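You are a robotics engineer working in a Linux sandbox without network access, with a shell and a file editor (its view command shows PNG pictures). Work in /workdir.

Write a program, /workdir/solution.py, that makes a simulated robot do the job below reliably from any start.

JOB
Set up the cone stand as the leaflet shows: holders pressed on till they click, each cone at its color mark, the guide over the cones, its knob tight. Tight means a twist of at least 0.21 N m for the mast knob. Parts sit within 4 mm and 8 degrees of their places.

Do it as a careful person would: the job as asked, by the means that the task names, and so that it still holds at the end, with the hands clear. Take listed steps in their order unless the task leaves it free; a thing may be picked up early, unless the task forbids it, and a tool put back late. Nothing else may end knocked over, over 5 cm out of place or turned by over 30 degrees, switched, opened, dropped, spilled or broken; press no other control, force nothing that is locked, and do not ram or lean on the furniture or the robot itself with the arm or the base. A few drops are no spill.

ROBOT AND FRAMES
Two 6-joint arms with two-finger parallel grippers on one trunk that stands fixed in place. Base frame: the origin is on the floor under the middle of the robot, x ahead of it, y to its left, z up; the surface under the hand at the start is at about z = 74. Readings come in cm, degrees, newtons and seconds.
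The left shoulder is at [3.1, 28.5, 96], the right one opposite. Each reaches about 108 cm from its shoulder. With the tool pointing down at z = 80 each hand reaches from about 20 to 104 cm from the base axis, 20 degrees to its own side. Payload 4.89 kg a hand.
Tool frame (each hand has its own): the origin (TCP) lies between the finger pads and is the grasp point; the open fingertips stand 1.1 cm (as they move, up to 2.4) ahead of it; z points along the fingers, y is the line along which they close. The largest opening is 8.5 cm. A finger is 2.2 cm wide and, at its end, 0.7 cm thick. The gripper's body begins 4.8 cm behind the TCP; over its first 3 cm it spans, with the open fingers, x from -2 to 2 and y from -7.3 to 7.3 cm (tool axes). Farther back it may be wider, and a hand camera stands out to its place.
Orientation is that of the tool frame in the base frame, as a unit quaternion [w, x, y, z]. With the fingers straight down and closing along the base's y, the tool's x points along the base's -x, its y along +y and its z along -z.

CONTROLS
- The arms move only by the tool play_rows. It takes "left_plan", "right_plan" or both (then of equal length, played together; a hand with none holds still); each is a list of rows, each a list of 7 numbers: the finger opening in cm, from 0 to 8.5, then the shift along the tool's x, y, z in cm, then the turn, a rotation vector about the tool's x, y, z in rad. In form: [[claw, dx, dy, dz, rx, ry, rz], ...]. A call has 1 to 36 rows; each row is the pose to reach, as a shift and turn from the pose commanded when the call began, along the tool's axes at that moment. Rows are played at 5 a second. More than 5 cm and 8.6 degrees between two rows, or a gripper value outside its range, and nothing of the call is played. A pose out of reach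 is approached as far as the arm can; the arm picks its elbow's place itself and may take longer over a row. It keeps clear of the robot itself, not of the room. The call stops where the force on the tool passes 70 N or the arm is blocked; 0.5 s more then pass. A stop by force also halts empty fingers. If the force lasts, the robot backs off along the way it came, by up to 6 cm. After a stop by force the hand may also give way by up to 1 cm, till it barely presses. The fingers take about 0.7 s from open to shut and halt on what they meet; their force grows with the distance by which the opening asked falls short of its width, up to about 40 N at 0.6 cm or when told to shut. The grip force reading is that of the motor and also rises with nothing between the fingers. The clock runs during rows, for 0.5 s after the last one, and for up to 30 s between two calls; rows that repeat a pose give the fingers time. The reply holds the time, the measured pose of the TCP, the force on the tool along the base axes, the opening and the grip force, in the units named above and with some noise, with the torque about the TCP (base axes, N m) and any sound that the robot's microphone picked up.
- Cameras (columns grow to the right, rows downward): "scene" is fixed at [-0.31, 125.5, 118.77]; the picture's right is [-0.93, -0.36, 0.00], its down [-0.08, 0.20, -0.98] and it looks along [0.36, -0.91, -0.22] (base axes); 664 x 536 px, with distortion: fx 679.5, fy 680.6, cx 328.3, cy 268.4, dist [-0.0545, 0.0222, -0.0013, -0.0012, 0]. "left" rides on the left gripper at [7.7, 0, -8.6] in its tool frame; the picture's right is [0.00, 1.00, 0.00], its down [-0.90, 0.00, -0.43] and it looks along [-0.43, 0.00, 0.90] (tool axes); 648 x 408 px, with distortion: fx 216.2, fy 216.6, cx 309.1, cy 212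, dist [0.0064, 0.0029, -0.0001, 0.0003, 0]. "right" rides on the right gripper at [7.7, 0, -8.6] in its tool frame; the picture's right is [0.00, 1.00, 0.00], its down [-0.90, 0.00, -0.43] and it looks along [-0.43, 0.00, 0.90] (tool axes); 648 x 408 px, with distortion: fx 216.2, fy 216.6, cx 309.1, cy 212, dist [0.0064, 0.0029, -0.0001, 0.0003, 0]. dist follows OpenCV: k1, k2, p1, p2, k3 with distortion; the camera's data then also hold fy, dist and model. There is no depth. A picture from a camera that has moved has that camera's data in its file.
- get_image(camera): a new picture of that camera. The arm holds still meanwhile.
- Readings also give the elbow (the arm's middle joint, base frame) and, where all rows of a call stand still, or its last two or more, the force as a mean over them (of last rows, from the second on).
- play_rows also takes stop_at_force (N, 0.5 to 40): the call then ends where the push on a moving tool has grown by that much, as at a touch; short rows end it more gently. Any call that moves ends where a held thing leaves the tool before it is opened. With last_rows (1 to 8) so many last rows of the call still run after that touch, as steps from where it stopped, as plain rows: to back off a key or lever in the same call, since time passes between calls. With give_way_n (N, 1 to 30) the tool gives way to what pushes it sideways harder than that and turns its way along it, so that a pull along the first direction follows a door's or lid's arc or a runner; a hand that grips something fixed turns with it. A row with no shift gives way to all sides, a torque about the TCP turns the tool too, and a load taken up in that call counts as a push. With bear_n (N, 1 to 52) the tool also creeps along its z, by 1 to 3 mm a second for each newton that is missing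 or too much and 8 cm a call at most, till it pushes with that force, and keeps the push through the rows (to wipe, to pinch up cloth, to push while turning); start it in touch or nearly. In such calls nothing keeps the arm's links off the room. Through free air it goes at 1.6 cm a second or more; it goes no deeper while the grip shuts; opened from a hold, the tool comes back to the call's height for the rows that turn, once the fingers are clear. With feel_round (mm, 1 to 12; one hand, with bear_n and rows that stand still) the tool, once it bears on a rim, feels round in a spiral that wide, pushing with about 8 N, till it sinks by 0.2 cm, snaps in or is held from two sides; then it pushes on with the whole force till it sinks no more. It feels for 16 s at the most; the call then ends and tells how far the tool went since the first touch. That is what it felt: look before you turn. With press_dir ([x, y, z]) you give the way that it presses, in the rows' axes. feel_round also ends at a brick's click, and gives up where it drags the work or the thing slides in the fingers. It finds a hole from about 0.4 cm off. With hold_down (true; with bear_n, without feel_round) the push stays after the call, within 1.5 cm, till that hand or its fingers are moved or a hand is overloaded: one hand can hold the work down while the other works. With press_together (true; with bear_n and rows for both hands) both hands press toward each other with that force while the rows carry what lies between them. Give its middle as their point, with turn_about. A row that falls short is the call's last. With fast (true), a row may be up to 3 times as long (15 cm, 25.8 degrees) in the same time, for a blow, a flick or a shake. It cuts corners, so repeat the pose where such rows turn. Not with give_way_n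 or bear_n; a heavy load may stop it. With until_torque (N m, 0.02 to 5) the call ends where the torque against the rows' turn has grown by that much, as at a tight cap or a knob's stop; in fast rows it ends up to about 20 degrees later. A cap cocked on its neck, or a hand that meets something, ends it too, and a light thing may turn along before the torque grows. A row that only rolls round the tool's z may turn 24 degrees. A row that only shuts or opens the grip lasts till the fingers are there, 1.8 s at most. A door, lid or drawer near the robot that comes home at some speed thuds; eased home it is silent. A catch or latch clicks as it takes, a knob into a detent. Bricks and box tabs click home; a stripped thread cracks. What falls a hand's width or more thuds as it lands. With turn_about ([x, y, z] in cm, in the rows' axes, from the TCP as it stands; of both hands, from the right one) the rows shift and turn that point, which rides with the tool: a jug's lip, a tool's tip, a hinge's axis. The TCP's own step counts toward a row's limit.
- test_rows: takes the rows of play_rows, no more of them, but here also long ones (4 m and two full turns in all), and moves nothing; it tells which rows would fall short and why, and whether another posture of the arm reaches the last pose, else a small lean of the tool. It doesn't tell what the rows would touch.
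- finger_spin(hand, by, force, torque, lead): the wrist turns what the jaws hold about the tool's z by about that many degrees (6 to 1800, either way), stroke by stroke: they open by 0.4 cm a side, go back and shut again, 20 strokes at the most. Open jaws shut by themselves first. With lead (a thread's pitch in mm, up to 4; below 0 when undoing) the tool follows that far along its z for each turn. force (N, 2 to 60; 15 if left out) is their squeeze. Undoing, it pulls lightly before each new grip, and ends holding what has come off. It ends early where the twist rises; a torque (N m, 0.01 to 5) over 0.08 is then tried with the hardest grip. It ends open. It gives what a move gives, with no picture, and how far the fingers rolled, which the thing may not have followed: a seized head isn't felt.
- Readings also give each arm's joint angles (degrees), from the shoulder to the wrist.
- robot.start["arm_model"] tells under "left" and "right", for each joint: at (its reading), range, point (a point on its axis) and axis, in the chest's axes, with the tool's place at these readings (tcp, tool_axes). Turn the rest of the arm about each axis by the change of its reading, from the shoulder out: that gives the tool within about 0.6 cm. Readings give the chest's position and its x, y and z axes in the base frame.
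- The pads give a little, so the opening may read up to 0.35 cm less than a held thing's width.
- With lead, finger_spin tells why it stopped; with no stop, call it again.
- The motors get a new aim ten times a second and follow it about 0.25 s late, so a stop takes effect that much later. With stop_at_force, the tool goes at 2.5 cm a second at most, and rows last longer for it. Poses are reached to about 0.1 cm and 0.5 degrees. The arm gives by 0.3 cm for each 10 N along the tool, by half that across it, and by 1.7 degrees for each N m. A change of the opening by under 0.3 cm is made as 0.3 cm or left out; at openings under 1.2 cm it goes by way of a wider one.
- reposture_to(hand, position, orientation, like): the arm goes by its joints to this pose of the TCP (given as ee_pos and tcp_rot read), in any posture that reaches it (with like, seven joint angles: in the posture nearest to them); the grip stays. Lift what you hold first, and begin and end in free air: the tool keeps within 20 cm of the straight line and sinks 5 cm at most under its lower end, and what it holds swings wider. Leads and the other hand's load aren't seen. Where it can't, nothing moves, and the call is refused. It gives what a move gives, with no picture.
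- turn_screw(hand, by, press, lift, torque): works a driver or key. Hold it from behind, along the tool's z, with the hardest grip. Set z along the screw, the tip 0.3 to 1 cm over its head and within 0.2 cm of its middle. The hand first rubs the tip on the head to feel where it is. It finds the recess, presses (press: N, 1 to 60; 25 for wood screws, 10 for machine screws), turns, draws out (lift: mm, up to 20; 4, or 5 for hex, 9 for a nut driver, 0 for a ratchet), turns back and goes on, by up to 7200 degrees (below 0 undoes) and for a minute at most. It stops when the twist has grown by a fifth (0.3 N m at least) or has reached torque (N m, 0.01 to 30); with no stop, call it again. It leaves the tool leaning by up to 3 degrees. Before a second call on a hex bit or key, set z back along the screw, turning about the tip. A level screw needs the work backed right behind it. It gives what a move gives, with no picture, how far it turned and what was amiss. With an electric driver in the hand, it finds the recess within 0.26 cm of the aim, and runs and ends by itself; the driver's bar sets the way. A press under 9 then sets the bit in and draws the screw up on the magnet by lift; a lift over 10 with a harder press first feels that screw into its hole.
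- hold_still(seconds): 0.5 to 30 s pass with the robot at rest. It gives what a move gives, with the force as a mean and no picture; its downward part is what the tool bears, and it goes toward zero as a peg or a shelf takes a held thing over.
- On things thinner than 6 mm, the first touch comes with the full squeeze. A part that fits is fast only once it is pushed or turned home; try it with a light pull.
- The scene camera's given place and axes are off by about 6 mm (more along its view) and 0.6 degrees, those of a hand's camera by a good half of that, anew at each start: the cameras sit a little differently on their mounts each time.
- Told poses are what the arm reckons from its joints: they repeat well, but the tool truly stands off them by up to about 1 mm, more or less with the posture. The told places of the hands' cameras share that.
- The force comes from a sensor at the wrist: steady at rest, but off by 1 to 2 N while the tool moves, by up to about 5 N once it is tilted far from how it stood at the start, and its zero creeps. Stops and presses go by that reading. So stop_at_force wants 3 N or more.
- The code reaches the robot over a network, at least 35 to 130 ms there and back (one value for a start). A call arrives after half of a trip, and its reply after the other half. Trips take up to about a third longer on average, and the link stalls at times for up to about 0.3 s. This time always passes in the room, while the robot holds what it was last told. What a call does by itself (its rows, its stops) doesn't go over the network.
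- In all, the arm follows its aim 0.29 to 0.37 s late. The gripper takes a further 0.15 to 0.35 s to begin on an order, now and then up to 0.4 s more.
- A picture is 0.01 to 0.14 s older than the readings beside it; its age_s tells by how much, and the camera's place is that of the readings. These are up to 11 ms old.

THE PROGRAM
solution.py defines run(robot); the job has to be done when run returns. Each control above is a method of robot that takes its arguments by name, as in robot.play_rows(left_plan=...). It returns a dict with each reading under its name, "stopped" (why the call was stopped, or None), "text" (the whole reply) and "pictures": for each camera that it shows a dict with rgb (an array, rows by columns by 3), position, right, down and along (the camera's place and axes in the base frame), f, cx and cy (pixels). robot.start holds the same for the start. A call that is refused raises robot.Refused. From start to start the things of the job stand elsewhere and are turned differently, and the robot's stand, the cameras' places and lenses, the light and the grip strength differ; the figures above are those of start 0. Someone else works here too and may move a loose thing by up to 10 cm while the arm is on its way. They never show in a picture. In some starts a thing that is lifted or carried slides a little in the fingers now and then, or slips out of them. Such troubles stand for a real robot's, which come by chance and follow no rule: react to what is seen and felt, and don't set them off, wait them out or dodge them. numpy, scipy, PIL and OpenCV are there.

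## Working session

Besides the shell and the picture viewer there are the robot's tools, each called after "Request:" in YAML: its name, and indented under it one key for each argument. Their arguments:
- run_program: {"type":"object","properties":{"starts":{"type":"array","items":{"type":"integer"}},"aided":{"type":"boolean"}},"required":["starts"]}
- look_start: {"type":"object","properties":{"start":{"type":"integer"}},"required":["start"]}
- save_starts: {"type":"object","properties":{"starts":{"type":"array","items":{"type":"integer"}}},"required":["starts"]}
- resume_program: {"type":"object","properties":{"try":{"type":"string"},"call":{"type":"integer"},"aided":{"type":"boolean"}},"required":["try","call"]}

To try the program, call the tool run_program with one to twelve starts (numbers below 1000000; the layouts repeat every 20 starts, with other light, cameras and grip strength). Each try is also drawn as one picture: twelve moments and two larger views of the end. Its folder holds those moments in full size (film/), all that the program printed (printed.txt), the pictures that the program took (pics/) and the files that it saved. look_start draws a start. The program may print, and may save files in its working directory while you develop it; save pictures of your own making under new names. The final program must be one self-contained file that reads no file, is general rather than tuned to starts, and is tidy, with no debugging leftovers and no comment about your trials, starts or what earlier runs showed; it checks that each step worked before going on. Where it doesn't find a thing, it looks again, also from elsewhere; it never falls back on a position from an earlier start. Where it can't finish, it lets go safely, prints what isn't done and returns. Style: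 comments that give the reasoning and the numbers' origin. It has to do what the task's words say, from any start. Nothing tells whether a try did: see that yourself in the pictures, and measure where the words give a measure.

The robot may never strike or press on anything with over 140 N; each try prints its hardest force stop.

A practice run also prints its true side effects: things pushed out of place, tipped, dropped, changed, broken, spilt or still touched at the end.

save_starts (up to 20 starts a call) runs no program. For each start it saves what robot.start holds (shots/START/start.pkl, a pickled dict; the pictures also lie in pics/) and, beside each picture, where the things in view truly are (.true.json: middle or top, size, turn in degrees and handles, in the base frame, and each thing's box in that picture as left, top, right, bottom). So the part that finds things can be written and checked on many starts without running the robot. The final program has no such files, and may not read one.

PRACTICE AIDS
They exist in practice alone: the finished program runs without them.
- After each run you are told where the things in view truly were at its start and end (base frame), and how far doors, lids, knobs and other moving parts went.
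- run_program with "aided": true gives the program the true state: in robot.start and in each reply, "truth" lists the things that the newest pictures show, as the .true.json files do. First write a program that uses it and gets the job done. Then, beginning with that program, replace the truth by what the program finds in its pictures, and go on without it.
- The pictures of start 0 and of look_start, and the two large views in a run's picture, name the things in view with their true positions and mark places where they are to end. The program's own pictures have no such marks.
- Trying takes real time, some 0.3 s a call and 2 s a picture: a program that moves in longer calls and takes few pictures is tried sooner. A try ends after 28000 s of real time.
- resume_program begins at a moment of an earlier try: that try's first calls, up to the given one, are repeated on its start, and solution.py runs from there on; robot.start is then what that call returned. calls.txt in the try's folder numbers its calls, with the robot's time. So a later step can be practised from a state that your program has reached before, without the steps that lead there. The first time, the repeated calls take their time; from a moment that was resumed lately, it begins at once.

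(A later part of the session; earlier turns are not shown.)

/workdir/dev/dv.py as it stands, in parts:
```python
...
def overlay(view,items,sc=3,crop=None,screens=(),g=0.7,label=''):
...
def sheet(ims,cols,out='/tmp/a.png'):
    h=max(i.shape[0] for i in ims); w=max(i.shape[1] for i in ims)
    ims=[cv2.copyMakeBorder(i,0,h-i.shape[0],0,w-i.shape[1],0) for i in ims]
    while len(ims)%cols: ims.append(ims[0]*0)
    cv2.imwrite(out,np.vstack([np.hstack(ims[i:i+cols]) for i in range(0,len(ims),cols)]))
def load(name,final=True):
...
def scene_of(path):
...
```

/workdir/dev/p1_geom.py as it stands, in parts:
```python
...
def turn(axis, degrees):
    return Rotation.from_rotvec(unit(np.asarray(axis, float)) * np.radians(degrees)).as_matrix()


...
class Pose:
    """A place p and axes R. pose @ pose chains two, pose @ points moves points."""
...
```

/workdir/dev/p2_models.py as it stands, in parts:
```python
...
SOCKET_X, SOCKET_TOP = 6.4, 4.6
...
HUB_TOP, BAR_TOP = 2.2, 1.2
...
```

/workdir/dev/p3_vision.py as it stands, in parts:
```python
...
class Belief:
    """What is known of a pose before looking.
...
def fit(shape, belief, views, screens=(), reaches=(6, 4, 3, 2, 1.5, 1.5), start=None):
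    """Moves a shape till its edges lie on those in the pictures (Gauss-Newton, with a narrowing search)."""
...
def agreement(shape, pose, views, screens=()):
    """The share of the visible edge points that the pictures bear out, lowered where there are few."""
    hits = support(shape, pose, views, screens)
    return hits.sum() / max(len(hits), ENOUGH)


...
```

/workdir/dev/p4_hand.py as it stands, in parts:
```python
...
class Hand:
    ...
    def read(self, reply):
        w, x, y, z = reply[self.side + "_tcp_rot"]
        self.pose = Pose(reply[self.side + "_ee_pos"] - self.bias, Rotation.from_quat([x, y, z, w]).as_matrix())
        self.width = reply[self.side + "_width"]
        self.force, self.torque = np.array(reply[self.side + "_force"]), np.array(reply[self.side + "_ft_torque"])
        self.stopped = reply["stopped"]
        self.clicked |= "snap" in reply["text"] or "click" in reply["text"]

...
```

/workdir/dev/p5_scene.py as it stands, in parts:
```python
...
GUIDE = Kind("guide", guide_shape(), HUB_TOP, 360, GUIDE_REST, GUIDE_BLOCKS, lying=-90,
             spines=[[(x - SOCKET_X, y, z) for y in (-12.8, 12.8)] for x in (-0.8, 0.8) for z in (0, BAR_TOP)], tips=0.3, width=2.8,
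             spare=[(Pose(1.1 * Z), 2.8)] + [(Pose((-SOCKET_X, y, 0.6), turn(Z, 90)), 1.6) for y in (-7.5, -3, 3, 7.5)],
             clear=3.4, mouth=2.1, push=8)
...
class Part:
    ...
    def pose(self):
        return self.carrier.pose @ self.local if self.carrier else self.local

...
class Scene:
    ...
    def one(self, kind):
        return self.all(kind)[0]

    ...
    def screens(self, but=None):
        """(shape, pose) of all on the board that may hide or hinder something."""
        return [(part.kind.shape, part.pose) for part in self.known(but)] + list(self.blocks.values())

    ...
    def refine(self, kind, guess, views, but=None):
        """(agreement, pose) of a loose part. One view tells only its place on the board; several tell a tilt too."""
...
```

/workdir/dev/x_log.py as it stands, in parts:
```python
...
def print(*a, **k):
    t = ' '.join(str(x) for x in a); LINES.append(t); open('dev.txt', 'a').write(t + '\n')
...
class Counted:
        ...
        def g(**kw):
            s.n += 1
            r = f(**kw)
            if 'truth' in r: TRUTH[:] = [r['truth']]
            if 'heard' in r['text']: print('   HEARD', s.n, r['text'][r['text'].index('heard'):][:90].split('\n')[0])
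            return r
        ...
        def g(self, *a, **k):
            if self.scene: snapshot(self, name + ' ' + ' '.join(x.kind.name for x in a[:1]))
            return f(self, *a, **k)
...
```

```bash
cd /workdir/dev && sed -n 331,640p p6_job.py; cat x_log.py x_drop.py k5.py build.sh
```

```text
        part.put(best(fits)[1], hand)

    def let_go(self, hand, part):
        hand.jaws(hand.width + 1.2)
        hand.move(hand.pose.shifted(-max(part.kind.top - part.kind.tips + 2, 4) * hand.pose.up), 2)

    def set_down(self, hand, part, pose):
        """Lowers the held part to that pose by feel, and lets it go."""
        _, grip = self.best_turn(hand, part, pose.shifted(0.25 * Z), part.local.inv(), hand.width)
        self.travel(hand, (pose @ (grip or part.local.inv())).shifted(3.5 * Z))
        self.check_grip(hand, part, hand.look())
        hand.feel(-Z * ((part.pose @ part.kind.shape.hull)[:, 2].min() - (pose @ part.kind.shape.hull)[:, 2].min() + 2), 4)
        part.put(part.pose)
        self.let_go(hand, part)

    def fetch(self, part, seat):
        """Grips a loose part so that it can be taken to its seat; returns the hand.

        A fallen part is first stood up, or laid down another way round, where that gives a better grip.
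        """
        for _ in range(4):
            views = self.confirm(part)
            cost, *plan = self.plan(part, part.squared, seat, True)
            detour = (part.pose.tilt > 40 and part.kind not in (MAST, ROD) or cost > 9) and self.better_rest(part, seat, cost)
            print("   plan", round(cost, 2), detour and (detour[1].p, round(detour[1].tilt)))  # DEV
            if not detour:
                break
            (_, hand, *grip), pose = detour
            self.pick(part, views, hand, *grip)
            self.set_down(hand, part, pose)
        if cost == np.inf or detour:
            raise Trouble("there is no free grip on it")
        self.pick(part, views, *plan)
        return plan[0]

    def free_hands(self):
        """After trouble: puts back what is still held, and draws the fingers out of what is not."""
        for hand in self.hands:
            part = self.held(hand)
            if part and hand.holds():
                try:
                    hand.move(hand.pose.shifted(4 * Z), 2)
                    self.set_down(hand, part, part.home)
                except Trouble:
                    if self.held(hand) and hand.holds():
                        hand.feel(-40 * Z, 3)   # no way back: down onto whatever is below
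            if self.held(hand):
                part.lose()
                hand.wait(2)   # what fell may still be rolling
            hand.jaws(max(hand.opening, min(hand.width + 1.3, 8.5)))
            if self.scene.clearance(hand, [hand.pose], hand.opening)[1] < 1.5:
                hand.move(hand.pose.shifted(-5 * hand.pose.up), 2)


# ---------------------------------------------------------------- putting the stand together

# Offsets to try in turn when a part misses its mouth: the fits forgive about 1 mm.
PECKS = [np.zeros(3)] + [turn(Z, a) @ X * r for r, n in ((0.13, 6), (0.26, 12), (0.39, 18)) for a in np.arange(n) * 360 / n]
ATTEMPTS = 10   # for each part


class Job(Workplace):
    def seat_pose(self, part, target, seat):
        """Where the part is to go: in line with the mouth of its target, which may lean in its play."""
        mouth = target.pose @ (seat + Z * part.kind.mouth)
        up = unit(mouth - self.scene.one(BASE).pose @ (SOCKET_X, 0, PLATE_TOP)) if part.kind is KNOB else Z
        return Pose(mouth - up * part.kind.mouth, swing(Z, up) @ turn(Z, target.pose.yaw))

    def measure(self, part, views):
        """Measures a part of the stand anew, after all that it rests on; returns the agreement, None if it is hidden."""
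        scene, shape = self.scene, part.kind.shape
        if part.carrier:
            self.measure(part.carrier, views)
            play = 0.05 if part.kind is HOLDER else 1.5
            belief = Belief(part.carrier.pose @ part.seat, (0.1, 0.1, 0.03, play, play, 3))
        else:
            belief = Belief(part.pose, (0.5, 0.5, 0.02, 0.05, 0.05, 2))
        screens = [(other.kind.shape, other.pose) for other in scene.known() if other is not part]
        if not scene.shows(part, views):
            return None
        starts = [part.pose]
        if part.kind is GUIDE:   # its long bar swings further in its play than a fit reaches
            ways = [Pose(R=belief.pose.R @ turn(Z, a)) for a in range(-10, 11, 2)]
            starts.append(next(search(shape, ways, belief.pose.p, (1, 1), views, screens)))
        poses = [fit(shape, belief, views, screens, (9, 6, 4, 3, 2, 1.5, 1.5), start) for start in starts]
        score, pose = best((agreement(shape, pose, views, screens), pose) for pose in poses)
        print("   measure", part.kind.name, round(score, 2), "moved", pose.p - part.pose.p, "top", pose @ (0, 0, part.kind.top), "yaw", round(pose.yaw, 1), "tilt", round(pose.tilt, 1), views[-1].no)  # DEV
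        if score < FAINT or pose.tilt > 6:
            return 0
        if part.kind is not HOLDER:   # the base tells a holder's place better than the holder does
            part.put(pose, part.carrier)
        return score

    def in_place(self, hand, part):
        """Whether the part is seen on its seat: from where the hand is, else from the sides."""
        above = part.pose @ (0, 0, part.kind.top + 9)
        for shifts in ((), ((0, 6, 0), (0, -6, 0)), ((5, 0, 4), (-5, 0, 4))):
            views = [self.look_from(hand, above + shift) for shift in shifts] or [hand.look()]
            if (self.measure(part, views) or 0) > (FAIR if shifts else GOOD):
                if part.kind is MAST and not self.scene.check_ends(part, views):
                    raise Trouble("it is upside down")
                return True
        return False

    def join(self, hand, part, target, seat):
        """Brings the held part into the mouth of its target; returns the force that the wrist read in free air."""
        kind = part.kind
        _, grip = self.best_turn(hand, part, self.seat_pose(part, target, seat), part.local.inv(), hand.width, True)
        if grip is None:
            raise Trouble("its place is out of reach")
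        like = grip @ part.local

        def over(height, side=(0, 0, 0)):
            pose = self.seat_pose(part, target, seat)
            return (pose @ like @ part.local.inv()).shifted(pose.up * height + side)

        for tries, offset in enumerate(PECKS):
            if tries % 4 == 0:
                # What is held hides the wobbly top of the mast, so that is seen from both sides first.
                views = []
                for side in (-4, 4, 0) if target.kind in (MAST, ROD, GUIDE) else (0,):
                    tool = over(kind.clear + 1.5, side * over(0).R[:, 1])
                    if not side or hand.reaches(tool, stretch=0.99) and min(self.scene.clearance(hand, [tool], hand.width, part, part.local)) > 1:
                        self.travel(hand, tool)
                        views.append(hand.look())
                self.check_grip(hand, part, views[-1])
                if self.measure(target.carrier if kind is CONE else target, views) == 0:
                    self.scene.one(BASE).lose()
                    raise Trouble("the stand isn't where it was")
            hand.move(over(kind.clear + 0.3, offset), 2)
            free = hand.force
            hand.feel(over(kind.mouth - 1, offset).p - hand.pose.p, 15 if kind is HOLDER else 5)
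            sunk = over(kind.mouth).p[2] - hand.pose.p[2]
            print("   peck", tries, "sunk", round(sunk, 2), "off", (hand.pose.p - over(kind.mouth - sunk).p)[:2], hand.force, hand.stopped and "stop")  # DEV
            if not hand.holds():
                raise Trouble("it has left the fingers")
            if sunk > 0.3:
                return free
            hand.move(hand.pose.shifted(Z * (kind.clear + 0.3 - kind.mouth + sunk)), 1)
        raise Trouble("it doesn't go in")

    def press_home(self, hand, part, seat, free):
        """Pushes the part down to its seat (a pose); a holder has to click as well."""
        kind = part.kind
        hand.clicked = False
        hand.feel(-Z * (part.pose.p[2] - seat.p[2] - 0.3), kind.push)
        for force in (kind.push, kind.push, 1.2 * kind.push + 2, 1.4 * kind.push + 4):
            hand.press(-Z, force, 1.4 + max(part.pose.p[2] - seat.p[2], 0))
            left = part.pose.p[2] - seat.p[2]
            print("   press", force, "left", part.pose.p - seat.p, hand.force, hand.clicked)  # DEV
            if left < -1.5:
                raise Trouble("it went past its seat")
            if left < 0.25 and hand.force[2] - free[2] > force / 2 and (hand.clicked or kind is not HOLDER):
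                return
        # Pulling a holder off its pin again would lift the base.
        raise (Impasse if kind is HOLDER else Trouble)("it doesn't go home")

    def tighten(self, hand, knob, guide):
        """Screws the knob down in strokes about its own axis, in small steps once the twist rises."""
        seat = self.seat_pose(knob, guide, HUB_TOP * Z)
        axis = Pose(knob.pose.p, seat.R)
        grip = axis.inv() @ hand.pose

        def tool(a):
            return axis @ Pose(R=turn(Z, a)) @ grip

        def swung():
            return (axis.inv() @ hand.pose @ grip.inv()).yaw

        def swing_to(goal, step=8.0, **options):
            """From the height it has, the tool sinks by 0.2 a turn, twice the pitch: that keeps a light push on the thread."""
            start, height = swung(), (hand.pose.p - tool(0).p) @ axis.up if hand.opening == 0 else 0
            arc = np.linspace(start, goal, int(np.ceil(abs(goal - start) / step)) + 1)[1:]
            lead = 0.2 / 360 if hand.opening == 0 else 0
            hand.play([tool(a).shifted(axis.up * (height + lead * (a - start))) for a in (*arc, goal)], **options)
            return start - swung()

        def twist():
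            return (hand.torque + np.cross(hand.pose.p - axis.p, hand.force) / 100) @ axis.up

        def free(half):
            tools = [tool(a) for a in np.linspace(-half, half, 9)]
            return hand.reaches(*tools) and self.scene.clearance(hand, tools, KNOB.width + 1, knob)[0] > 1

        half = next((half for half in (80, 60) if free(half)), 45)
        # For the later grips the fingertips stay 0.7 over the hub: lower, they would rub on its corners.
        heights = [0.7 - KNOB.tips, 0.95 - KNOB.tips]
        zero, turned, wary, firm, anew = twist(), 0, 0, 0, False
        # The thread runs with 0.03 N m for 6.3 turns; then the twist grows by 0.012 N m a degree.
        # The aim is 0.33; a weak grip may slip on the flutes before, so 20 degrees at over 0.26 do as well.
        for _ in range(10 * 180 // half + 80):
            if anew or swung() < 4 - half:
                hand.jaws(KNOB.width + 1)
                axis = axis.shifted(axis.up * ((seat.p - axis.p) @ axis.up + heights[0]))
                swing_to(half, 20, fast=True)
                zero, anew = twist(), False
                hand.jaws(0)
            turned += swing_to(swung() - 4) if wary else swing_to(-half, until_torque=0.1)
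            wary = 8 if hand.stopped or twist() - zero > 0.1 else max(wary - 1, 0)
            firm += twist() - zero > 0.26
            print("   turn", round(swung()), round(twist() - zero, 3), hand.width, hand.force, wary, bool(hand.stopped), round(turned), "tip", round((seat.inv() @ hand.pose @ (0, 0, fingertip(hand.width)))[2], 2))  # DEV
            if twist() - zero > 0.33 or firm == 5:
                if turned > 6.1 * 360 or len(heights) == 1:
                    break
                heights, firm, anew = heights[1:], 0, True   # too early: a higher grip tells whether it was the hub
        else:
            raise Impasse("it doesn't get tight")
        # The twist has dragged the guide to the end of its play; the knob, being tight, takes it back.
        swing_to(swung() + 6, 2)
        for _ in range(5):
            seen = self.measure(guide, [hand.look()])
            askew = wrap(guide.pose.yaw - self.scene.one(BASE).pose.yaw) if seen else -3 * (twist() - zero > -0.02)
            print("   askew", askew, twist() - zero)  # DEV
            if abs(askew) < 1.5 or twist() - zero < -0.1:
                break
            swing_to(swung() - np.clip(askew, -5, 5), 2)

    def mount(self, part, target, seat):
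        """Takes a loose part to its seat, a point in the target's frame, and looks whether it stays there."""
        print("MOUNT", part.kind.name, part.pose.p)  # DEV
        hand = self.fetch(part, self.seat_pose(part, target, seat))
        free = self.join(hand, part, target, seat)
        try:
            if part.kind is KNOB:
                self.tighten(hand, part, target)
            else:
                self.press_home(hand, part, self.seat_pose(part, target, seat), free)
        except Impasse:
            part.put(part.pose)
            raise
        hand.relax(free)
        part.seat = Pose(seat)   # whichever way round a square part went in, it looks the same
        part.put(target.pose @ part.seat, target)
        self.let_go(hand, part)
        if not self.in_place(hand, part) and part.kind not in (HOLDER, KNOB):   # these two were felt to be fast
            part.lose()
            raise Trouble("it isn't seen in its place")

    def look_on_seat(self, part, seat):
        """A part that slipped close over its seat may have dropped onto it; it is then taken up from there."""
        _, _, views = self.look_round(seat.p)
        guesses = (seat.shifted(Z * height) for height in np.arange(0, part.kind.mouth + 1))
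        score, pose = best(self.scene.refine(part.kind, guess, views) for guess in guesses)
        print("   on seat", round(score, 2), pose.p - seat.p)  # DEV
        if score > GOOD:
            part.put(pose)

    def step(self, kind, target, seat, choose=None):
        """Mounts one part of that kind; after trouble it takes stock and tries anew."""
        base, seat, part = self.scene.one(BASE), np.array(seat, float), None
        for _ in range(ATTEMPTS):
            try:
                if part:
                    self.free_hands()
                    if part.lost and flat(part.pose.p - self.seat_pose(part, target, seat).p) < 7:
                        self.look_on_seat(part, self.seat_pose(part, target, seat))
                    self.restock((base if base.lost else part).middle)
                part = (choose or self.nearest_loose)(kind)
                self.mount(part, target, seat)
                return part
            except Trouble as trouble:
                print(f"Trouble with the {kind.name}: {trouble}.")
        raise Impasse(f"the {kind.name} couldn't be fitted")

    def nearest_loose(self, kind):
        return min(self.scene.loose(kind), key=lambda part: flat(part.middle - self.scene.one(BASE).middle))

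    def next_cone(self, kind):
        """The loose cone for the first empty mark, by the pairing of all that are left whose colours agree best."""
        cones = self.scene.loose(kind)

        def misfit(order):
            d = np.array([cone.colour - colour for cone, colour in zip(order, self.marks[-len(cones):])])
            light = d.mean(1)   # orange and brown differ mostly in lightness, which the lamps shift for all alike
            return np.sum((d - light[:, None]) ** 2) + 0.3 * np.sum((light - light.mean()) ** 2)
        print("   colours", np.round(sorted(misfit(o) for o in itertools.permutations(cones))[:2], 3))  # DEV
        return min(itertools.permutations(cones), key=misfit)[0]

    def assemble(self):
        """The leaflet's steps, in its order."""
        self.survey()
        base = self.scene.one(BASE)
        holders = [self.step(HOLDER, base, (0, y, PLATE_TOP)) for y in PIN_Y]
        for holder in holders:
            self.step(CONE, holder, (0, 0, FLANGE_TOP), self.next_cone)
        mast = self.step(MAST, base, (SOCKET_X, 0, PLATE_TOP))
        rod = self.step(ROD, mast, (0, 0, MAST_TOP - MAST_BORE))
        guide = self.step(GUIDE, rod, (0, 0, COLLAR_TOP))
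        self.step(KNOB, guide, (0, 0, HUB_TOP))
        for hand in self.hands:
            self.park(hand)


def run(robot):
    job = Job(robot)
    try:
        job.assemble()
        print("DONE")
    except (Trouble, Impasse) as trouble:
        print("GAVE UP", trouble)
        job.free_hands()

# ---- DEV
import pickle, sys, time, traceback
np.set_printoptions(precision=3, suppress=True, linewidth=170)
LOG, JOB, LINES, TRUTH = [], [], [], [None]
_print = print
def print(*a, **k):
    t = ' '.join(str(x) for x in a); LINES.append(t); open('dev.txt', 'a').write(t + '\n')
def _pp(p): return None if p is None else (p.p, p.R)
_look = Hand.look
def _logged(self):
    v = _look(self)
    f = sys._getframe(1); tag = f.f_code.co_name + '<' + f.f_back.f_code.co_name
    LOG.append(dict(tag=tag, side=self.side, tool=_pp(self.pose), width=self.width, bias=self.bias, eye=_pp(self.eye), mount=_pp(self.mount),
                    parts=[(p.kind.name, p.pose.p, p.pose.R, p.carrier is self) for p in (JOB[0].scene.known() if JOB and JOB[0].scene else [])]))
    v.no = len(LOG) - 1; LOG[-1]['truth'] = TRUTH[0]
    return v
Hand.look = _logged
_init = Workplace.__init__
def _init2(self, robot):
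    _init(self, robot); JOB.append(self)
Workplace.__init__ = _init2
class Counted:
    def __init__(s, r, n=0): s.r, s.n, s.start = r, n, r.start; s.Refused = r.Refused
    def __getattr__(s, k):
        f = getattr(s.r, k)
        def g(**kw):
            s.n += 1
            r = f(**kw)
            if 'truth' in r: TRUTH[:] = [r['truth']]
            if 'heard' in r['text']: print('   HEARD', s.n, r['text'][r['text'].index('heard'):][:90].split('\n')[0])
            return r
        return g
def snapshot(job, tag):
    sc = job.scene
    own = lambda c: None if c is None else ('hand', job.hands.index(c)) if isinstance(c, Hand) else ('part', sc.parts.index(c))
    st = dict(hands=[{k: _pp(v) if isinstance(v, Pose) else v for k, v in h.__dict__.items() if k not in ('robot', 'picture')} for h in job.hands],
              board=_pp(sc.board), marks=job.marks, blocks={k.name: (None, None, _pp(p)) for k, (s, p) in sc.blocks.items()}, leaflet=sc.room[-1][0] is LEAFLET and _pp(sc.room[-1][1]),
              parts=[dict(kind=p.kind.name, carrier=own(p.carrier), local=_pp(p.local), colour=p.colour, lost=p.lost, trust=p.trust, seat=_pp(p.seat), home=_pp(p.home)) for p in sc.parts])
    n = job.hands[0].robot.n
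    print('SNAP', tag, 'call', n, 'cpu', round(time.process_time()))
    pickle.dump(st, open(f'snap_{n}.pkl', 'wb'))
def restore(robot, path):
    st = pickle.load(open(path, 'rb')); job = Job.__new__(Job); job.hands = []; JOB.append(job)
    for d in st['hands']:
        h = Hand.__new__(Hand); h.robot = robot; h.clicked = False; h.gripped = d['width']; h.__dict__.update(d); h.picture = pickle.load(open('/workdir/shots/0/start.pkl', 'rb'))['pictures'][h.side]
        for k in ('mount', 'eye', 'pose'): setattr(h, k, Pose(*d[k]))
        job.hands.append(h)
    sc = job.scene = Scene(Pose(*st['board'])); job.marks = st['marks']; job.failed = []; sc.parts = []
    kinds = {k.name: k for k in KIT}
    for d in st['parts']:
        p = Part(kinds[d['kind']]); p.local = Pose(*d['local']); p.colour = d['colour']; p.lost = d.get('lost', False); p.trust = d.get('trust', 0.15)
        for k in ('seat', 'home'): setattr(p, k, d.get(k) and Pose(*d[k]))
        sc.parts.append(p)
    for d, p in zip(st['parts'], sc.parts):
        if d['carrier']: p.carrier = (job.hands if d['carrier'][0] == 'hand' else sc.parts)[d['carrier'][1]]
    for k, (_, _, p) in st['blocks'].items(): sc.blocks[kinds[k]] = (kinds[k].blocks, Pose(*p))
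    if st.get('leaflet'): sc.room[-1] = (LEAFLET, Pose(*st['leaflet']))
    return job
for _cls, _name in ((Job, 'mount'), (Workplace, 'free_hands')):
    def _wrap(f, name):
        def g(self, *a, **k):
            if self.scene: snapshot(self, name + ' ' + ' '.join(x.kind.name for x in a[:1]))
            return f(self, *a, **k)
        return g
    setattr(_cls, _name, _wrap(getattr(_cls, _name), _name))
def SUMMARY():
    key = [l[:400 if "CRASH" in l else 110] for l in LINES if not l.startswith(('  ', 'SNAP', 'MOUNT'))]
    return 'pecks ' + ''.join(l.split()[1] + ' ' for l in LINES if l.startswith('   peck')) + '\n' + '\n'.join(key[-16:])
def devrun(f):
    try: f()
    except Exception: print('CRASH ' + ' | '.join(l.strip() for l in traceback.format_exc().split('\n')[-8:] if '^' not in l)); open('crash.txt', 'w').write(traceback.format_exc())
    finally:
        _print(SUMMARY()); pickle.dump(LOG, open('log.pkl', 'wb'))
_run = run
def run(robot): devrun(lambda: _run(Counted(robot)))
def rest_of(job):
    """continue an assembly from a restored state"""
    sc = job.scene; base = sc.one(BASE)
    on = lambda kind, t, y=None: next((p for p in sc.all(kind) if p.carrier is t and (y is None or abs(p.seat.p[1] - y) < 1)), None)
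    holders = [on(HOLDER, base, y) or job.step(HOLDER, base, (0, y, PLATE_TOP)) for y in PIN_Y]
    for h in holders: on(CONE, h) or job.step(CONE, h, (0, 0, FLANGE_TOP), job.next_cone)
    mast = on(MAST, base) or job.step(MAST, base, (SOCKET_X, 0, PLATE_TOP))
    rod = on(ROD, mast) or job.step(ROD, mast, (0, 0, MAST_TOP - MAST_BORE))
    guide = on(GUIDE, rod) or job.step(GUIDE, rod, (0, 0, COLLAR_TOP))
    job.step(KNOB, guide, (0, 0, HUB_TOP))
    for hand in job.hands: job.park(hand)
    print('DONE')
_ts = Scene.take_stock
def _take_stock(self, kinds, regions, *a, **k):
    t = time.process_time(); lost = [p.kind.name for p in self.parts if p.lost and p.kind in kinds]
    r = _ts(self, kinds, regions, *a, **k)
    if lost: print('   take_stock', lost[:3], r, round(time.process_time() - t), 's')
    for p in self.parts:
        if p.lost and p.kind in kinds and len(kinds) > 2: print('   unfound', p.kind.name, [(th['centre'], th['tilt']) for th in _true(p)])
    if time.process_time() > 1500: raise Impasse('DEV cpu limit')
    return r
Scene.take_stock = _take_stock

_NM = dict(base='cone stand base', guide='thread guide', cone='thread cone', mast='lower mast', rod='mast rod', holder='cone holder', knob='mast knob')
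def _true(part):
    seen = {}
    for e in LOG[-4:]:
        t = e.get('truth') or []
        for th in (t['things'] if isinstance(t, dict) else t):
            if th['name'] == _NM[part.kind.name]: seen[tuple(np.round(th['centre']))] = th
    return sorted(seen.values(), key=lambda th: np.linalg.norm(th['centre'] - part.middle))
_place0 = Scene.place
def _place(self, part, pose, views):
    _place0(self, part, pose, views)
    for th in _true(part)[:1]: print('   truth', part.kind.name, 'off', np.round(part.middle - th['centre'], 1), 'tilt', th['tilt'], 'at', th['centre'])
Scene.place = _place
# ---- DEV: drops of my own making, to exercise the recovery
DROPS = dict(holder=1, cone=1, mast=1, rod=1, guide=1, knob=1)
SEED = 0
_S = {}
_pick0 = Workplace.pick
def _pick(self, part, views, hand, *a):
    hand.drop_in = None
    _pick0(self, part, views, hand, *a)
    if 'rng' not in _S: _S['rng'] = np.random.default_rng([SEED, int(abs(self.scene.board.p[1]) * 1000)])
    rng, name = _S['rng'], part.kind.name
    left = len(self.scene.loose(part.kind)) + 1
    if part.home.tilt < 20 and DROPS.get(name, 0) > 0 and rng.random() < DROPS[name] / left:
        hand.drop_in = int(rng.integers(2, {'holder': 16, 'cone': 18, 'mast': 14, 'rod': 22, 'guide': 24, 'knob': 30}[name])); hand.drop_name = name
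Workplace.pick = _pick
_move0 = Hand.move
def _move(self, goal, step=3.5):
    n = getattr(self, 'drop_in', None)
    if n is not None and self.opening == 0:
        tools = line(self.pose, goal, step) + [goal]
        if n < len(tools):
            steps = [self.pose.inv() @ t for t in (tools + [goal] * 3)[:n + 3]]
            rows = [[float(v) for v in (0 if k < n else self.width + 0.9, *s.p, *rotvec(s.R))] for k, s in enumerate(steps)]
            self.read(self.robot.play_rows(**{self.side + "_plan": rows})); self.jaws(0)
            self.drop_in = None; DROPS[self.drop_name] -= 1
            raise Trouble(f'DROPPED at {np.round(self.pose.p)}')
        self.drop_in -= len(tools)
    _move0(self, goal, step)
Hand.move = _move
_feel0 = Hand.feel
def _feel(self, *a):
    self.drop_in = None; _feel0(self, *a)
Hand.feel = _feel

def run(robot):
    def f():
        job = restore(Counted(robot, 237), '/workdir/runs/021_start7/snap_237.pkl')
        job.hands[0].gripped = 4.25
        part = job.held(job.hands[0]); job.free_hands(); job.restock(part.middle); rest_of(job)
    devrun(f)
#!/bin/sh
cd /workdir/dev; cat p1_geom.py p2_models.py p3_vision.py p4_hand.py p5_scene.py p6_job.py "$@" > ../solution.py; python3 -m pyflakes ../solution.py 2>/dev/null | head; python3 -m py_compile ../solution.py
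```

```bash
cd /workdir/dev && cat dv.py sub.py t9.py t10.py t5.py; ls; ls /workdir; ls /workdir/tries 2>/dev/null | tail -20
```

```text
# dev helpers
import pickle,sys,os,glob,json,time
HERE=os.path.dirname(os.path.abspath(__file__))
for f in ('p1_geom.py','p2_models.py','p3_vision.py','p4_hand.py','p5_scene.py','p6_job.py'): exec(open(os.path.join(HERE,f)).read())
np.set_printoptions(precision=3,suppress=True,linewidth=170)
View.no=-1
KINDS={k.name:k for k in KIT}
def overlay(view,items,sc=3,crop=None,screens=(),g=0.7,label=''):
    im=cv2.resize(view.rgb[:,:,::-1],None,fx=sc,fy=sc,interpolation=cv2.INTER_CUBIC); im=(255*(np.clip(im,0,255)/255)**g).astype(np.uint8)
    allp=[]
    for shape,pose in items:
        e,n,o,w=view.match(shape,pose,2,[s for s in screens if s[1] is not pose])
        if not len(e): continue
        uv=(view.project(e[:,:3])+0.5)*sc-0.5; allp.append(uv)
        for p,oo,ww in zip(uv,o,w):
            c=(0,255,0) if ww>0.3 and abs(oo)<0.8 else (0,200,255) if ww>0.3 else (0,0,255)
            cv2.circle(im,(int(p[0]*16),int(p[1]*16)),14,c,-1,cv2.LINE_AA,4)
    if crop:
        c=np.vstack(allp) if allp else np.array([[300*sc,200*sc]]); c=(c.max(0)+c.min(0))/2
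        im=cv2.getRectSubPix(im,crop,(float(int(c[0])),float(int(c[1]))))
    cv2.putText(im,label,(3,14),0,0.5,(0,255,255),1)
    return im
def sheet(ims,cols,out='/tmp/a.png'):
    h=max(i.shape[0] for i in ims); w=max(i.shape[1] for i in ims)
    ims=[cv2.copyMakeBorder(i,0,h-i.shape[0],0,w-i.shape[1],0) for i in ims]
    while len(ims)%cols: ims.append(ims[0]*0)
    cv2.imwrite(out,np.vstack([np.hstack(ims[i:i+cols]) for i in range(0,len(ims),cols)]))
def load(name,final=True):
    d=os.path.join(HERE,'../runs',name); log=pickle.load(open(d+'/log.pkl','rb'))
    files=[f for f in sorted(glob.glob(d+'/pics/*.json'),key=lambda f:int(os.path.basename(f).split('_')[0])) if not os.path.basename(f).startswith('000') and 'true' not in f and 'scene' not in f]
    metas=[(f,np.array(json.load(open(f))['position'])) for f in files]; files=[]; k=0
    for e in log:
        want=(Pose(*e['tool'])@Pose(*e['eye'])).p+e['bias']
        while np.linalg.norm(metas[k][1]-want)>0.25: k+=1
        files.append(metas[k][0]); k+=1
    last={e['side']:e for e in log}; out=[]
    for i,(f,e) in enumerate(zip(files,log)):
        pic=json.load(open(f)); pic['rgb']=cv2.imread(f[:-5]+'.png')[:,:,::-1]
        c=last[e['side']] if final else e
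        tool=Pose(*e['tool']).shifted(e['bias']-c['bias']); told=tool@Pose(*e['eye']) if 'eye' in e else camera_pose(pic).shifted(-c['bias'])
        v=View(pic,told,Pose(*c['mount']),(gripper_shape(e['width']),tool)); v.tag=e['tag']; v.side=e['side']; v.tool=tool; v.width=e['width']; v.no=i; v.age=pic.get('age_s')
        v.parts=[(n,Pose(p,R),h) for n,p,R,h in e['parts']]; out.append(v)
    return out
def cut(v,point,half=40,sc=3,g=0.7,label=''):
    u=v.project(np.array(point,float)); im=cv2.getRectSubPix(v.rgb[:,:,::-1].copy(),(2*half,2*half),(float(u[0]),float(u[1])))
    im=cv2.resize(im,None,fx=sc,fy=sc,interpolation=cv2.INTER_CUBIC); im=(255*(np.clip(im,0,255)/255)**g).astype(np.uint8)
    cv2.putText(im,label or f'{v.no}',(3,14),0,0.5,(0,255,255),1); return im
def whole(v,sc=1,g=0.7):
    im=cv2.resize(v.rgb[:,:,::-1],None,fx=sc,fy=sc,interpolation=cv2.INTER_AREA); im=(255*(np.clip(im,0,255)/255)**g).astype(np.uint8)
    cv2.putText(im,f'{v.no} {v.tag}',(3,14),0,0.5,(0,255,255),1); return im
def scene_of(path):
    st=pickle.load(open(os.path.join(HERE,'../runs',path),'rb'))
    sc=Scene(Pose(*st['board'])); sc.parts=[]
    for d in st['parts']:
        p=Part(KINDS[d['kind']]); p.local=Pose(*d['local']); p.colour=d['colour']; p.lost=d.get('lost',False)
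        for k in ('seat','home'): setattr(p,k,d.get(k) and Pose(*d[k]))
        sc.parts.append(p)
    for d,p in zip(st['parts'],sc.parts):
        if d['carrier'] and d['carrier'][0]=='part': p.carrier=sc.parts[d['carrier'][1]]
        elif d['carrier']: p.local=Pose(*st['hands'][d['carrier'][1]]['pose'])@p.local; p.lost=True
    for k,(_,_,p) in st['blocks'].items(): sc.blocks[KINDS[k]]=(KINDS[k].blocks,Pose(*p))
    if st.get('leaflet'): sc.room[-1]=(LEAFLET,Pose(*st['leaflet']))
    return sc
def sub(f,*pairs):
    s=open(f).read()
    for a,b in zip(pairs[::2],pairs[1::2]):
        assert s.count(a)==1,(f,a,s.count(a)); s=s.replace(a,b)
    open(f,'w').write(s)
def span(f,a,b,new):
    s=open(f).read(); assert s.count(a)==1,(f,a,s.count(a)); i=s.index(a); j=len(s) if b is None else s.index(b,i+1)
    open(f,'w').write(s[:i]+new+s[j:])
# re-run the local search on logged recoveries: run snap lastview
exec(open('dv.py').read())
cases=[a.split(':') for a in sys.argv[1:]]
ims=[]; cache={}
for run,snap,last,name in cases:
    if run not in cache: cache={run:load(run)}
    V=cache[run]; sc=scene_of(f'{run}/snap_{snap}.pkl'); last=int(last); views=V[last-2:last+1]
    if not any(p.lost for p in sc.parts):
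        p=min([p for p in sc.all(KINDS[name]) if not p.carrier] or sc.all(KINDS[name]),key=lambda p:flat(p.middle-views[1].tool.p)); p.lose()
    part=[p for p in sc.parts if p.lost][0]; place=part.middle; t=time.time()
    print('==',run,snap,part.kind.name,place,[v.tag for v in views][0])
    ok=sc.take_stock(KIT,[(place,(16,16),views)]); print('   ',ok,round(time.time()-t),'s')
    for v in views: ims.append(overlay(v,[(part.kind.shape,part.pose)],2,(420,300),sc.screens(part),label=f'{run} {v.no}'))
sheet(ims,3)
exec(open('dv.py').read())
class FakeRobot:
    def __init__(s,d): s.start=d
def job_of(run,snap):
    d=pickle.load(open(f'../shots/{int(run.split("start")[1])%20}/start.pkl','rb')); job=Job(FakeRobot(d)); job.scene=scene_of(f'{run}/snap_{snap}.pkl'); return job
def seat_of(job,part):
    sc=job.scene; k=part.kind
    t,s={MAST:(sc.one(BASE),(SOCKET_X,0,PLATE_TOP)),ROD:(sc.one(MAST),(0,0,11)),GUIDE:(sc.one(ROD),(0,0,COLLAR_TOP)),KNOB:(sc.one(GUIDE),(0,0,HUB_TOP))}[k]
    return job.seat_pose(part,t,np.array(s,float))
def show(hand,tool): return f'{hand.side} tilt {180-tool.tilt:.0f} head {heading(tool):.0f} at {tool.p}'
if __name__=='__main__':
  for a in sys.argv[1:]:
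    run,snap,name=a.split(':'); job=job_of(run,snap); sc=job.scene; part=sc.one(KINDS[name]); part.lost=False; t=time.time()
    print('==',a,part.pose.p,part.pose@(0,0,part.kind.top),'rel',sc.board.inv()@part.middle,'leaflet',sc.room[-1][0] is LEAFLET and sc.board.inv()@sc.room[-1][1].p)
    seat=seat_of(job,part); cost,hand,tool,w=job.plan(part,part.squared,seat,True); print('  direct',round(cost,2),hand and show(hand,part.squared@tool),w,round(time.time()-t))
    if cost>9 or part.pose.tilt>40:
        d=job.better_rest(part,seat,cost); print('  detour',d and (round(d[0][0],2),show(d[0][1],part.squared@d[0][2]),d[0][3],d[1].p,d[1].tilt),round(time.time()-t))
# offline planning over all layouts; "fall" puts each part down at random first
exec(open('dv.py').read())
import io,contextlib
class FakeRobot:
    def __init__(s,d): s.start=d
def truth(s):
    th={}
    for c in ['scene','left','right']:
        for t in json.load(open(f'../shots/{s}/pics/000_{c}.true.json'))['things']: th[(t['name'],tuple(t['centre']))]=t
    return list(th.values())
def fake_move(self,goal,step=3.5): self.pose=goal; self.width=self.opening if self.opening else self.width; PATH.append(goal)
Hand.move=fake_move; Hand.look=lambda self:None
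NM={'cone stand base':BASE,'thread guide':GUIDE,'thread cone':CONE,'lower mast':MAST,'mast rod':ROD,'cone holder':HOLDER,'mast knob':KNOB}
FALL='fall' in sys.argv; rng=np.random.default_rng(int(os.environ.get('SEED',0)))
for s in [int(a) for a in sys.argv[1:] if a.isdigit()] or range(20):
    d=pickle.load(open(f'../shots/{s}/start.pkl','rb')); T=truth(s); job=Job(FakeRobot(d)); PATH=[]
    b=[t for t in T if t['name']=='cone stand board'][0]; sc=job.scene=Scene(Pose((*b['centre'][:2],74.9)))
    sc.room[-1]=LEAFLET,sc.board@Pose((21.5,0,-0.9),turn(Y,27))
    for t in T:
        k=NM.get(t['name'])
        if k:
            p=[p for p in sc.all(k) if p.lost][0]
            p.put(Pose((*t['centre'][:2],74.9+k.rest),turn(Z,t['yaw']+90 if k.period else 0))@Pose(({BASE:-1.75,GUIDE:2.9}.get(k,0),0,0)))
            if k.blocks: sc.blocks[k]=k.blocks,p.pose
    if sc.one(KNOB).lost: sc.one(KNOB).put(sc.board@Pose((-8,-20,0)))
    base=sc.one(BASE); out=[]; t0=time.time()
    def pick(part,hand,tool,width):
        kind=part.kind; planned=part.pose@tool; hand.opening=width+2
        job.travel(hand,planned.shifted(-max(kind.top-kind.tips+1.5,4)*planned.up)); hand.move(planned); hand.opening=0; hand.width=width; part.put(part.pose,hand)
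        return f"{hand.side[0].upper()}{180-planned.tilt:.0f}/{heading(planned):.0f}"
    def release(part,hand):
        hand.opening=hand.width=hand.width+1.3; hand.move(hand.pose.shifted(-max(part.kind.top-part.kind.tips+2,4)*hand.pose.up))
    def mount(part,target,seat):
        seat=np.array(seat,float); kind=part.kind; sp=job.seat_pose(part,target,seat); txt=kind.name[0]+':'; t1=time.time()
        fall=FALL and (kind not in (HOLDER,CONE) or rng.random()<.3)
        while fall:
            c=part.middle+rng.random()*(sp.p-part.middle)+rng.normal(0,6,3); c[2]=74.9; q=sc.board.inv()@c
            if q[0]<-14: continue
            pose=kind.resting(rng.choice([0,180]) if kind in (GUIDE,KNOB) else kind.lying,rng.random()*360,0 if q[0]<19 else -.9).shifted(c)
            if gap(pose@kind.shape.hull,sc.screens(part)+sc.room[2:]).min()>0.1: part.put(pose); txt+=f'({q[0]:.0f},{q[1]:.0f},{np.degrees(np.arctan2(*pose.R[1::-1,2 if pose.tilt%180>1 else 0])):.0f},t{pose.tilt:.0f})'; break
        try:
            for _ in range(4):
                cost,*plan=job.plan(part,part.pose,sp,True)
                detour=(part.pose.tilt>40 and kind not in (MAST,ROD) or cost>9) and job.better_rest(part,sp,cost)
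                if not detour: break
                (_,hand,*grip),pose=detour; txt+=pick(part,hand,*grip)
                _,g=job.best_turn(hand,part,pose.shifted(.25*Z),part.local.inv(),hand.width)
                job.travel(hand,(pose@g).shifted(3.5*Z)); hand.move(pose@g); txt+=f'>{180-hand.pose.tilt:.0f}/{heading(hand.pose):.0f}(t{pose.tilt:.0f}) '; part.put(pose); release(part,hand)
            if cost==np.inf: raise Trouble('no grip')
            hand=plan[0]; txt+=pick(part,*plan)
            _,g=job.best_turn(hand,part,sp,part.local.inv(),hand.width,True); goal=sp@g; n=0
            for side in (-4,4,0) if target.kind in (MAST,ROD,GUIDE) else (0,):
                tool=goal.shifted(Z*(kind.clear+1.5)+side*goal.R[:,1])
                if not side or hand.reaches(tool,stretch=0.99) and min(sc.clearance(hand,[tool],hand.width,part,part.local))>1: job.travel(hand,tool); n+=1
            txt+=f'>{180-goal.tilt:.0f}/{heading(goal):.0f}'+(f'v{n}' if target.kind in (MAST,ROD,GUIDE) and n<3 else '')+(f' c{cost:.1f} {time.time()-t1:.0f}s' if fall else '')
            hand.move(goal); part.put(sp,target); release(part,hand)
        except Trouble as t:
            txt+=f' FAIL {t}'; part.put(sp,target)
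            for h in job.hands: h.pose=Pose((42,45*h.outward,108),DOWN)
        if fall or 'FAIL' in txt or not FALL and kind not in (HOLDER,CONE): out.append(txt)
    H=[]
    for y,h in zip(PIN_Y,sorted(sc.all(HOLDER),key=lambda p:flat(p.middle-base.middle))): mount(h,base,(0,y,PLATE_TOP)); H.append(h)
    for c,h in zip(sc.all(CONE),H): mount(c,h,(0,0,FLANGE_TOP))
    m,r,g,k=[sc.one(k) for k in (MAST,ROD,GUIDE,KNOB)]
    mount(m,base,(SOCKET_X,0,PLATE_TOP)); mount(r,m,(0,0,11)); mount(g,r,(0,0,COLLAR_TOP)); mount(k,g,(0,0,HUB_TOP))
    print(s,sc.board.p[:2],' | '.join(out),f'{time.time()-t0:.0f}s',flush=True)
build.sh
cal0.pkl
dv.py
e1.py
e2.py
e3.py
e4.py
e5.py
e6.py
e7.py
e8.py
k1.py
k2.py
k3.py
k4.py
k5.py
m0.py
m1.py
m2.py
m3.py
m4.py
m5.py
m5lib.py
m6.py
p1_geom.py
p2_models.py
p3_vision.py
p4_hand.py
p5_scene.py
p6_job.py
pk.py
sheet.py
sub.py
t1.py
t10.py
t11.py
t2.py
t3.py
t4.py
t5.py
t6.py
t7.py
t8.py
t9.py
x_drop.py
x_hand.py
x_log.py
xlib.py
__pycache__
dev
dev_bak1
dev_bak2
dev_bak3
lst.py
lst2.py
mont.py
pics
runs
shots
solution.py
start0
```

```bash
cd /workdir/runs/029_start0 && grep -n "MOUNT guide" dev.txt | head; awk '/MOUNT guide/{f=1} f' dev.txt | cut -c1-190 | head -90
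```

```text
278:MOUNT guide [49.921  6.557 75.89 ]
296:MOUNT guide [47.322  3.098 74.977]
352:MOUNT guide [58.742 39.528 75.239]
371:MOUNT guide [58.76  39.688 75.92 ]
390:MOUNT guide [58.563 39.689 76.204]
MOUNT guide [49.921  6.557 75.89 ]
   track guide 0.92 [49.948  6.604 75.895] 0.6 0.1 132
   plan 1.64 False
   pick guide left heading 1 lean 0 tool tilt 0
   track guide 0.88 [49.94   6.632 75.921] 0.6 0.0 132
   track guide 0.84 [49.929  6.622 75.915] 0.6 0.0 134
   HEARD 571 heard: thud
Trouble with the guide: DROPPED at [ 63.   3. 104.].
SNAP free_hands  call 572 cpu 221
   on seat -0.02 [-0.006  0.007  1.   ]
   track base 0.78 [60.793  6.697 74.897] 0.7 0.1 143
   track knob 0.93 [ 48.725 -11.941  74.917] 0.4 0.0 143
   ends False -0.01 0.76 140
   ends False 0.01 0.82 142
   stock guide 1 0.72 [47.322  3.098 74.977] -179 0 [0.34 0.36 0.38 0.72 0.68 0.64 0.41 0.38 0.36 0.41 0.37] 143
   truth guide off [-2.8 -0.1  0.4] tilt 170 at [50.1, 3.2, 75.7]
   take_stock ['guide'] True 22 s
SNAP mount guide call 610 cpu 248
MOUNT guide [47.322  3.098 74.977]
   track guide 0.75 [47.301  3.064 74.977] -178.7 0.0 144
   plan inf (array([59.04 , 39.618, 74.888]), 0)
   pick guide left heading -179 lean 30 tool tilt 30
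   track guide 0.76 [47.247  3.088 75.491] -178.7 4.5 144
   track guide 0.78 [47.258  3.087 75.513] -178.7 4.5 146
   grip guide 0 0.74 pad [ 0.027  0.009 -0.003] foot [ 0.027  0.009 -0.003] rot [ 0.197  0.024 -0.346] w 2.81 148
   grip guide 0.1 0.84 pad [ 0.338  0.003 -0.42 ] foot [ 0.223  0.005 -0.493] rot [ 0.188 -4.414 -0.41 ] w 2.81 148
   track guide 0.73 [58.833 39.66  75.423] 0.2 0.2 149
   plan 0.75 False
   pick guide left heading 0 lean 0 tool tilt 0
   track guide 0.77 [58.86  39.584 74.931] 0.1 0.0 149
   track guide 0.65 [58.849 39.617 74.987] 0.1 0.0 151
   grip guide 0 0.65 pad [-0.     0.013 -0.027] foot [ 0.001  0.014 -0.027] rot [-0.054  0.044 -0.067] w 2.81 155
   grip guide 0.1 0.74 pad [ 0.01   0.014 -0.251] foot [-0.035  0.016 -0.25 ] rot [-0.059 -1.869 -0.095] w 2.81 155
   measure base 0.66 moved [ 0.104 -0.002 -0.009] top [60.897  6.681 82.488] yaw 0.8 tilt 0.1 155
   measure mast 0.78 moved [-0.019 -0.035 -0.005] top [67.141  6.753 90.484] yaw 1.6 tilt 0.3 155
   measure rod 0.84 moved [ 0.013 -0.055 -0.002] top [ 67.239   6.807 103.032] yaw 1.1 tilt 0.3 155
   peck 0 sunk -0.02 off [ 0.017 -0.033] [-1.5  0.2  2. ] stop
   peck 1 sunk -0.04 off [0.147 0.027] [-1.3  0.2  2. ] stop
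   peck 2 sunk -0.02 off [0.087 0.067] [-1.4  0.2  1.9] stop
   peck 3 sunk -0.02 off [-0.043  0.127] [-1.5  0.2  1.6] stop
   grip guide 0 0.66 pad [ 0.003  0.008 -0.014] foot [ 0.003  0.008 -0.014] rot [ 0.008 -0.002 -0.049] w 2.81 158
   grip guide 0.1 0.8 pad [ 0.025  0.008 -0.398] foot [-0.058  0.008 -0.397] rot [ 0.008 -3.503 -0.061] w 2.81 158
   measure base 0.64 moved [ 0.042 -0.037 -0.007] top [60.939  6.643 82.481] yaw 0.7 tilt 0.1 158
   measure mast 0.75 moved [-0.013  0.042  0.002] top [67.17   6.744 90.479] yaw 1.2 tilt 0.3 158
   measure rod 0.82 moved [-0.024 -0.003 -0.   ] top [ 67.238   6.798 103.026] yaw 0.6 tilt 0.3 158
   peck 4 sunk -0.37 off [-0.128 -0.005] [-1.4  0.1  2.4] stop
   peck 5 sunk -0.39 off [-0.048 -0.145] [-1.1  0.2  1.9] stop
   peck 6 sunk -0.41 off [ 0.042 -0.125] [-1.2  0.1  1.9] stop
   peck 7 sunk -0.39 off [0.282 0.015] [-1.   0.   1.6] stop
   grip guide 0 0.78 pad [-0.002  0.004 -0.008] foot [-0.002  0.004 -0.008] rot [ 0.024 -0.046  0.014] w 2.81 161
   grip guide 0.1 0.79 pad [ 0.003  0.007 -0.073] foot [-0.007  0.006 -0.073] rot [ 0.038 -0.626  0.02 ] w 2.81 161
   measure base 0.62 moved [-0.068  0.026 -0.009] top [60.871  6.669 82.471] yaw 0.9 tilt 0.1 161
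   measure mast 0.74 moved [ 0.033 -0.024  0.002] top [67.2    6.754 90.473] yaw 0.3 tilt 0.1 161
   measure rod 0.84 moved [ 0.034 -0.028 -0.003] top [ 67.37    6.806 103.017] yaw 0.9 tilt 0.6 161
   peck 8 sunk -0.43 off [0.208 0.063] [-1.1  0.4  1.9] stop
   peck 9 sunk -0.42 off [0.158 0.233] [-1.1  0.5  2.1] stop
   peck 10 sunk -0.41 off [0.018 0.253] [-1.   0.2  2.6] stop
   peck 11 sunk -0.4 off [-0.132  0.313] [-1.   0.3  2.2] stop
   grip guide 0 0.79 pad [ 0.001  0.003 -0.004] foot [ 0.     0.003 -0.004] rot [ 0.024 -0.049  0.001] w 2.81 164
   grip guide 0.1 0.79 pad [ 0.007  0.004 -0.079] foot [-0.004  0.004 -0.079] rot [ 0.029 -0.716  0.007] w 2.81 164
   measure base 0.62 moved [ 0.02   0.005 -0.007] top [60.891  6.674 82.465] yaw 1.0 tilt 0.1 164
   measure mast 0.68 moved [ 0.033 -0.038  0.002] top [67.157  6.749 90.468] yaw 2.0 tilt 0.5 164
   measure rod 0.84 moved [-0.031  0.045  0.004] top [ 67.212   6.783 103.016] yaw 1.3 tilt 0.1 164
   peck 12 sunk 0.66 off [-0.225  0.064] [-1.5  0.2 -0.2] stop
   press 8 left [-0.238  0.067  0.982] [-2.5 -0.2  5.6] False
   press 8 left [-0.291  0.061  0.823] [-2.9  0.2  6.7] False
   press 11.6 left [-0.27   0.101  0.653] [-3.8  0.4  9.5] False
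   press 15.2 left [-0.314  0.097  0.443] [-4.5  0.2 13.7] False
Trouble with the guide: it doesn't go home.
SNAP free_hands  call 728 cpu 264
   grip guide 0 0.8 pad [-0.007  0.004 -0.037] foot [-0.007  0.002 -0.037] rot [0.093 0.026 0.005] w 2.81 165
   grip guide 0.1 0.84 pad [ 0.004  0.001 -0.178] foot [-0.011  0.    -0.178] rot [ 0.027 -0.948  0.002] w 2.81 165
   track guide 0.66 [58.742 39.528 75.239] 0.1 2.4 169
SNAP mount guide call 754 cpu 270
MOUNT guide [58.742 39.528 75.239]
   track guide 0.83 [58.773 39.549 75.239] 0.1 2.4 170
   plan 0.78 False
   pick guide left heading 0 lean 0 tool tilt 2
   track guide 0.75 [58.783 39.573 75.529] 0.1 4.4 170
   track guide 0.67 [58.768 39.548 75.527] 0.1 4.4 172
   grip guide 0 0.66 pad [ 0.005  0.012 -0.007] foot [ 0.005  0.018 -0.007] rot [-0.248  0.002  0.022] w 2.81 176
   grip guide 0.1 0.82 pad [ 0.04   0.016 -0.497] foot [-0.066  0.022 -0.499] rot [-0.243 -4.421  0.044] w 2.81 176
   measure base 0.65 moved [ 0.055 -0.037 -0.004] top [60.945  6.636 82.46 ] yaw 0.6 tilt 0.1 176
   measure mast 0.25 moved [ 0.021  0.122 -0.002] top [67.448  6.504 90.46 ] yaw 3.8 tilt 1.1 176
   measure rod 0.23 moved [-0.015 -0.033  0.003] top [ 67.393   6.827 103.013] yaw -1.7 tilt 0.9 176
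Trouble with the guide: the stand isn't where it was.
SNAP free_hands  call 778 cpu 274
   grip guide 0 0.85 pad [ 0.002  0.001 -0.001] foot [ 0.001  0.001 -0.001] rot [ 0.057 -0.034 -0.007] w 2.81 177
   grip guide 0.1 0.85 pad [ 0.005  0.001 -0.031] foot [ 0.     0.001 -0.031] rot [ 0.059 -0.304 -0.007] w 2.81 177
   stock base 3 0.59 [60.84   6.686 74.846] 1 0 [0.59 0.42 0.41 0.59 0.42 0.41] 181
```

```bash
cd /workdir/dev && cat > /tmp/g1.py <<'E'
exec(open('/workdir/dev/dv.py').read().replace("os.path.dirname(os.path.abspath(__file__))","'/workdir/dev'"))
V=load('029_start0'); sc=scene_of('029_start0/snap_610.pkl'); g=sc.one(GUIDE)
print([(v.no,v.tag) for v in V[138:150]])
views=V[140:144]; S=sc.screens(g)
up=sc.refine(GUIDE,g.pose,views,g); print(up[0],up[1].p,up[1].tilt)
fl=g.pose@Pose((0,0,BAR_TOP),turn(X,180))
fl=fl@Pose((-SOCKET_X,0,0))@Pose(R=turn(Y,10))@Pose((SOCKET_X,0,0))
p=fit(GUIDE.shape,Belief(fl,(1,1,.5,10,10,10)),views,S); print(agreement(GUIDE.shape,p,views,S),p.p,p.tilt)
ims=[overlay(v,[(GUIDE.shape,p)],3,(800,330),S,label=str(v.no)) for v in (V[140],V[142],V[145],V[146])]
sheet(ims,2)
E
python3 /tmp/g1.py
```

```text
[(138, 'look_at<look_round'), (139, 'look_at<look_round'), (140, 'look_at<look_round'), (141, 'look_at<look_round'), (142, 'look_at<look_round'), (143, 'look_at<look_round'), (144, 'look_from<confirm'), (145, 'pick<_pick'), (146, 'pick<_pick'), (147, 'pick<_pick'), (148, 'set_down<fetch'), (149, 'look_from<confirm')]
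0.7160925755722232 [47.322  3.098 74.977] 0.03870501402041988
0.785629066799332 [47.36   3.08  76.948] 174.00870525284498
```

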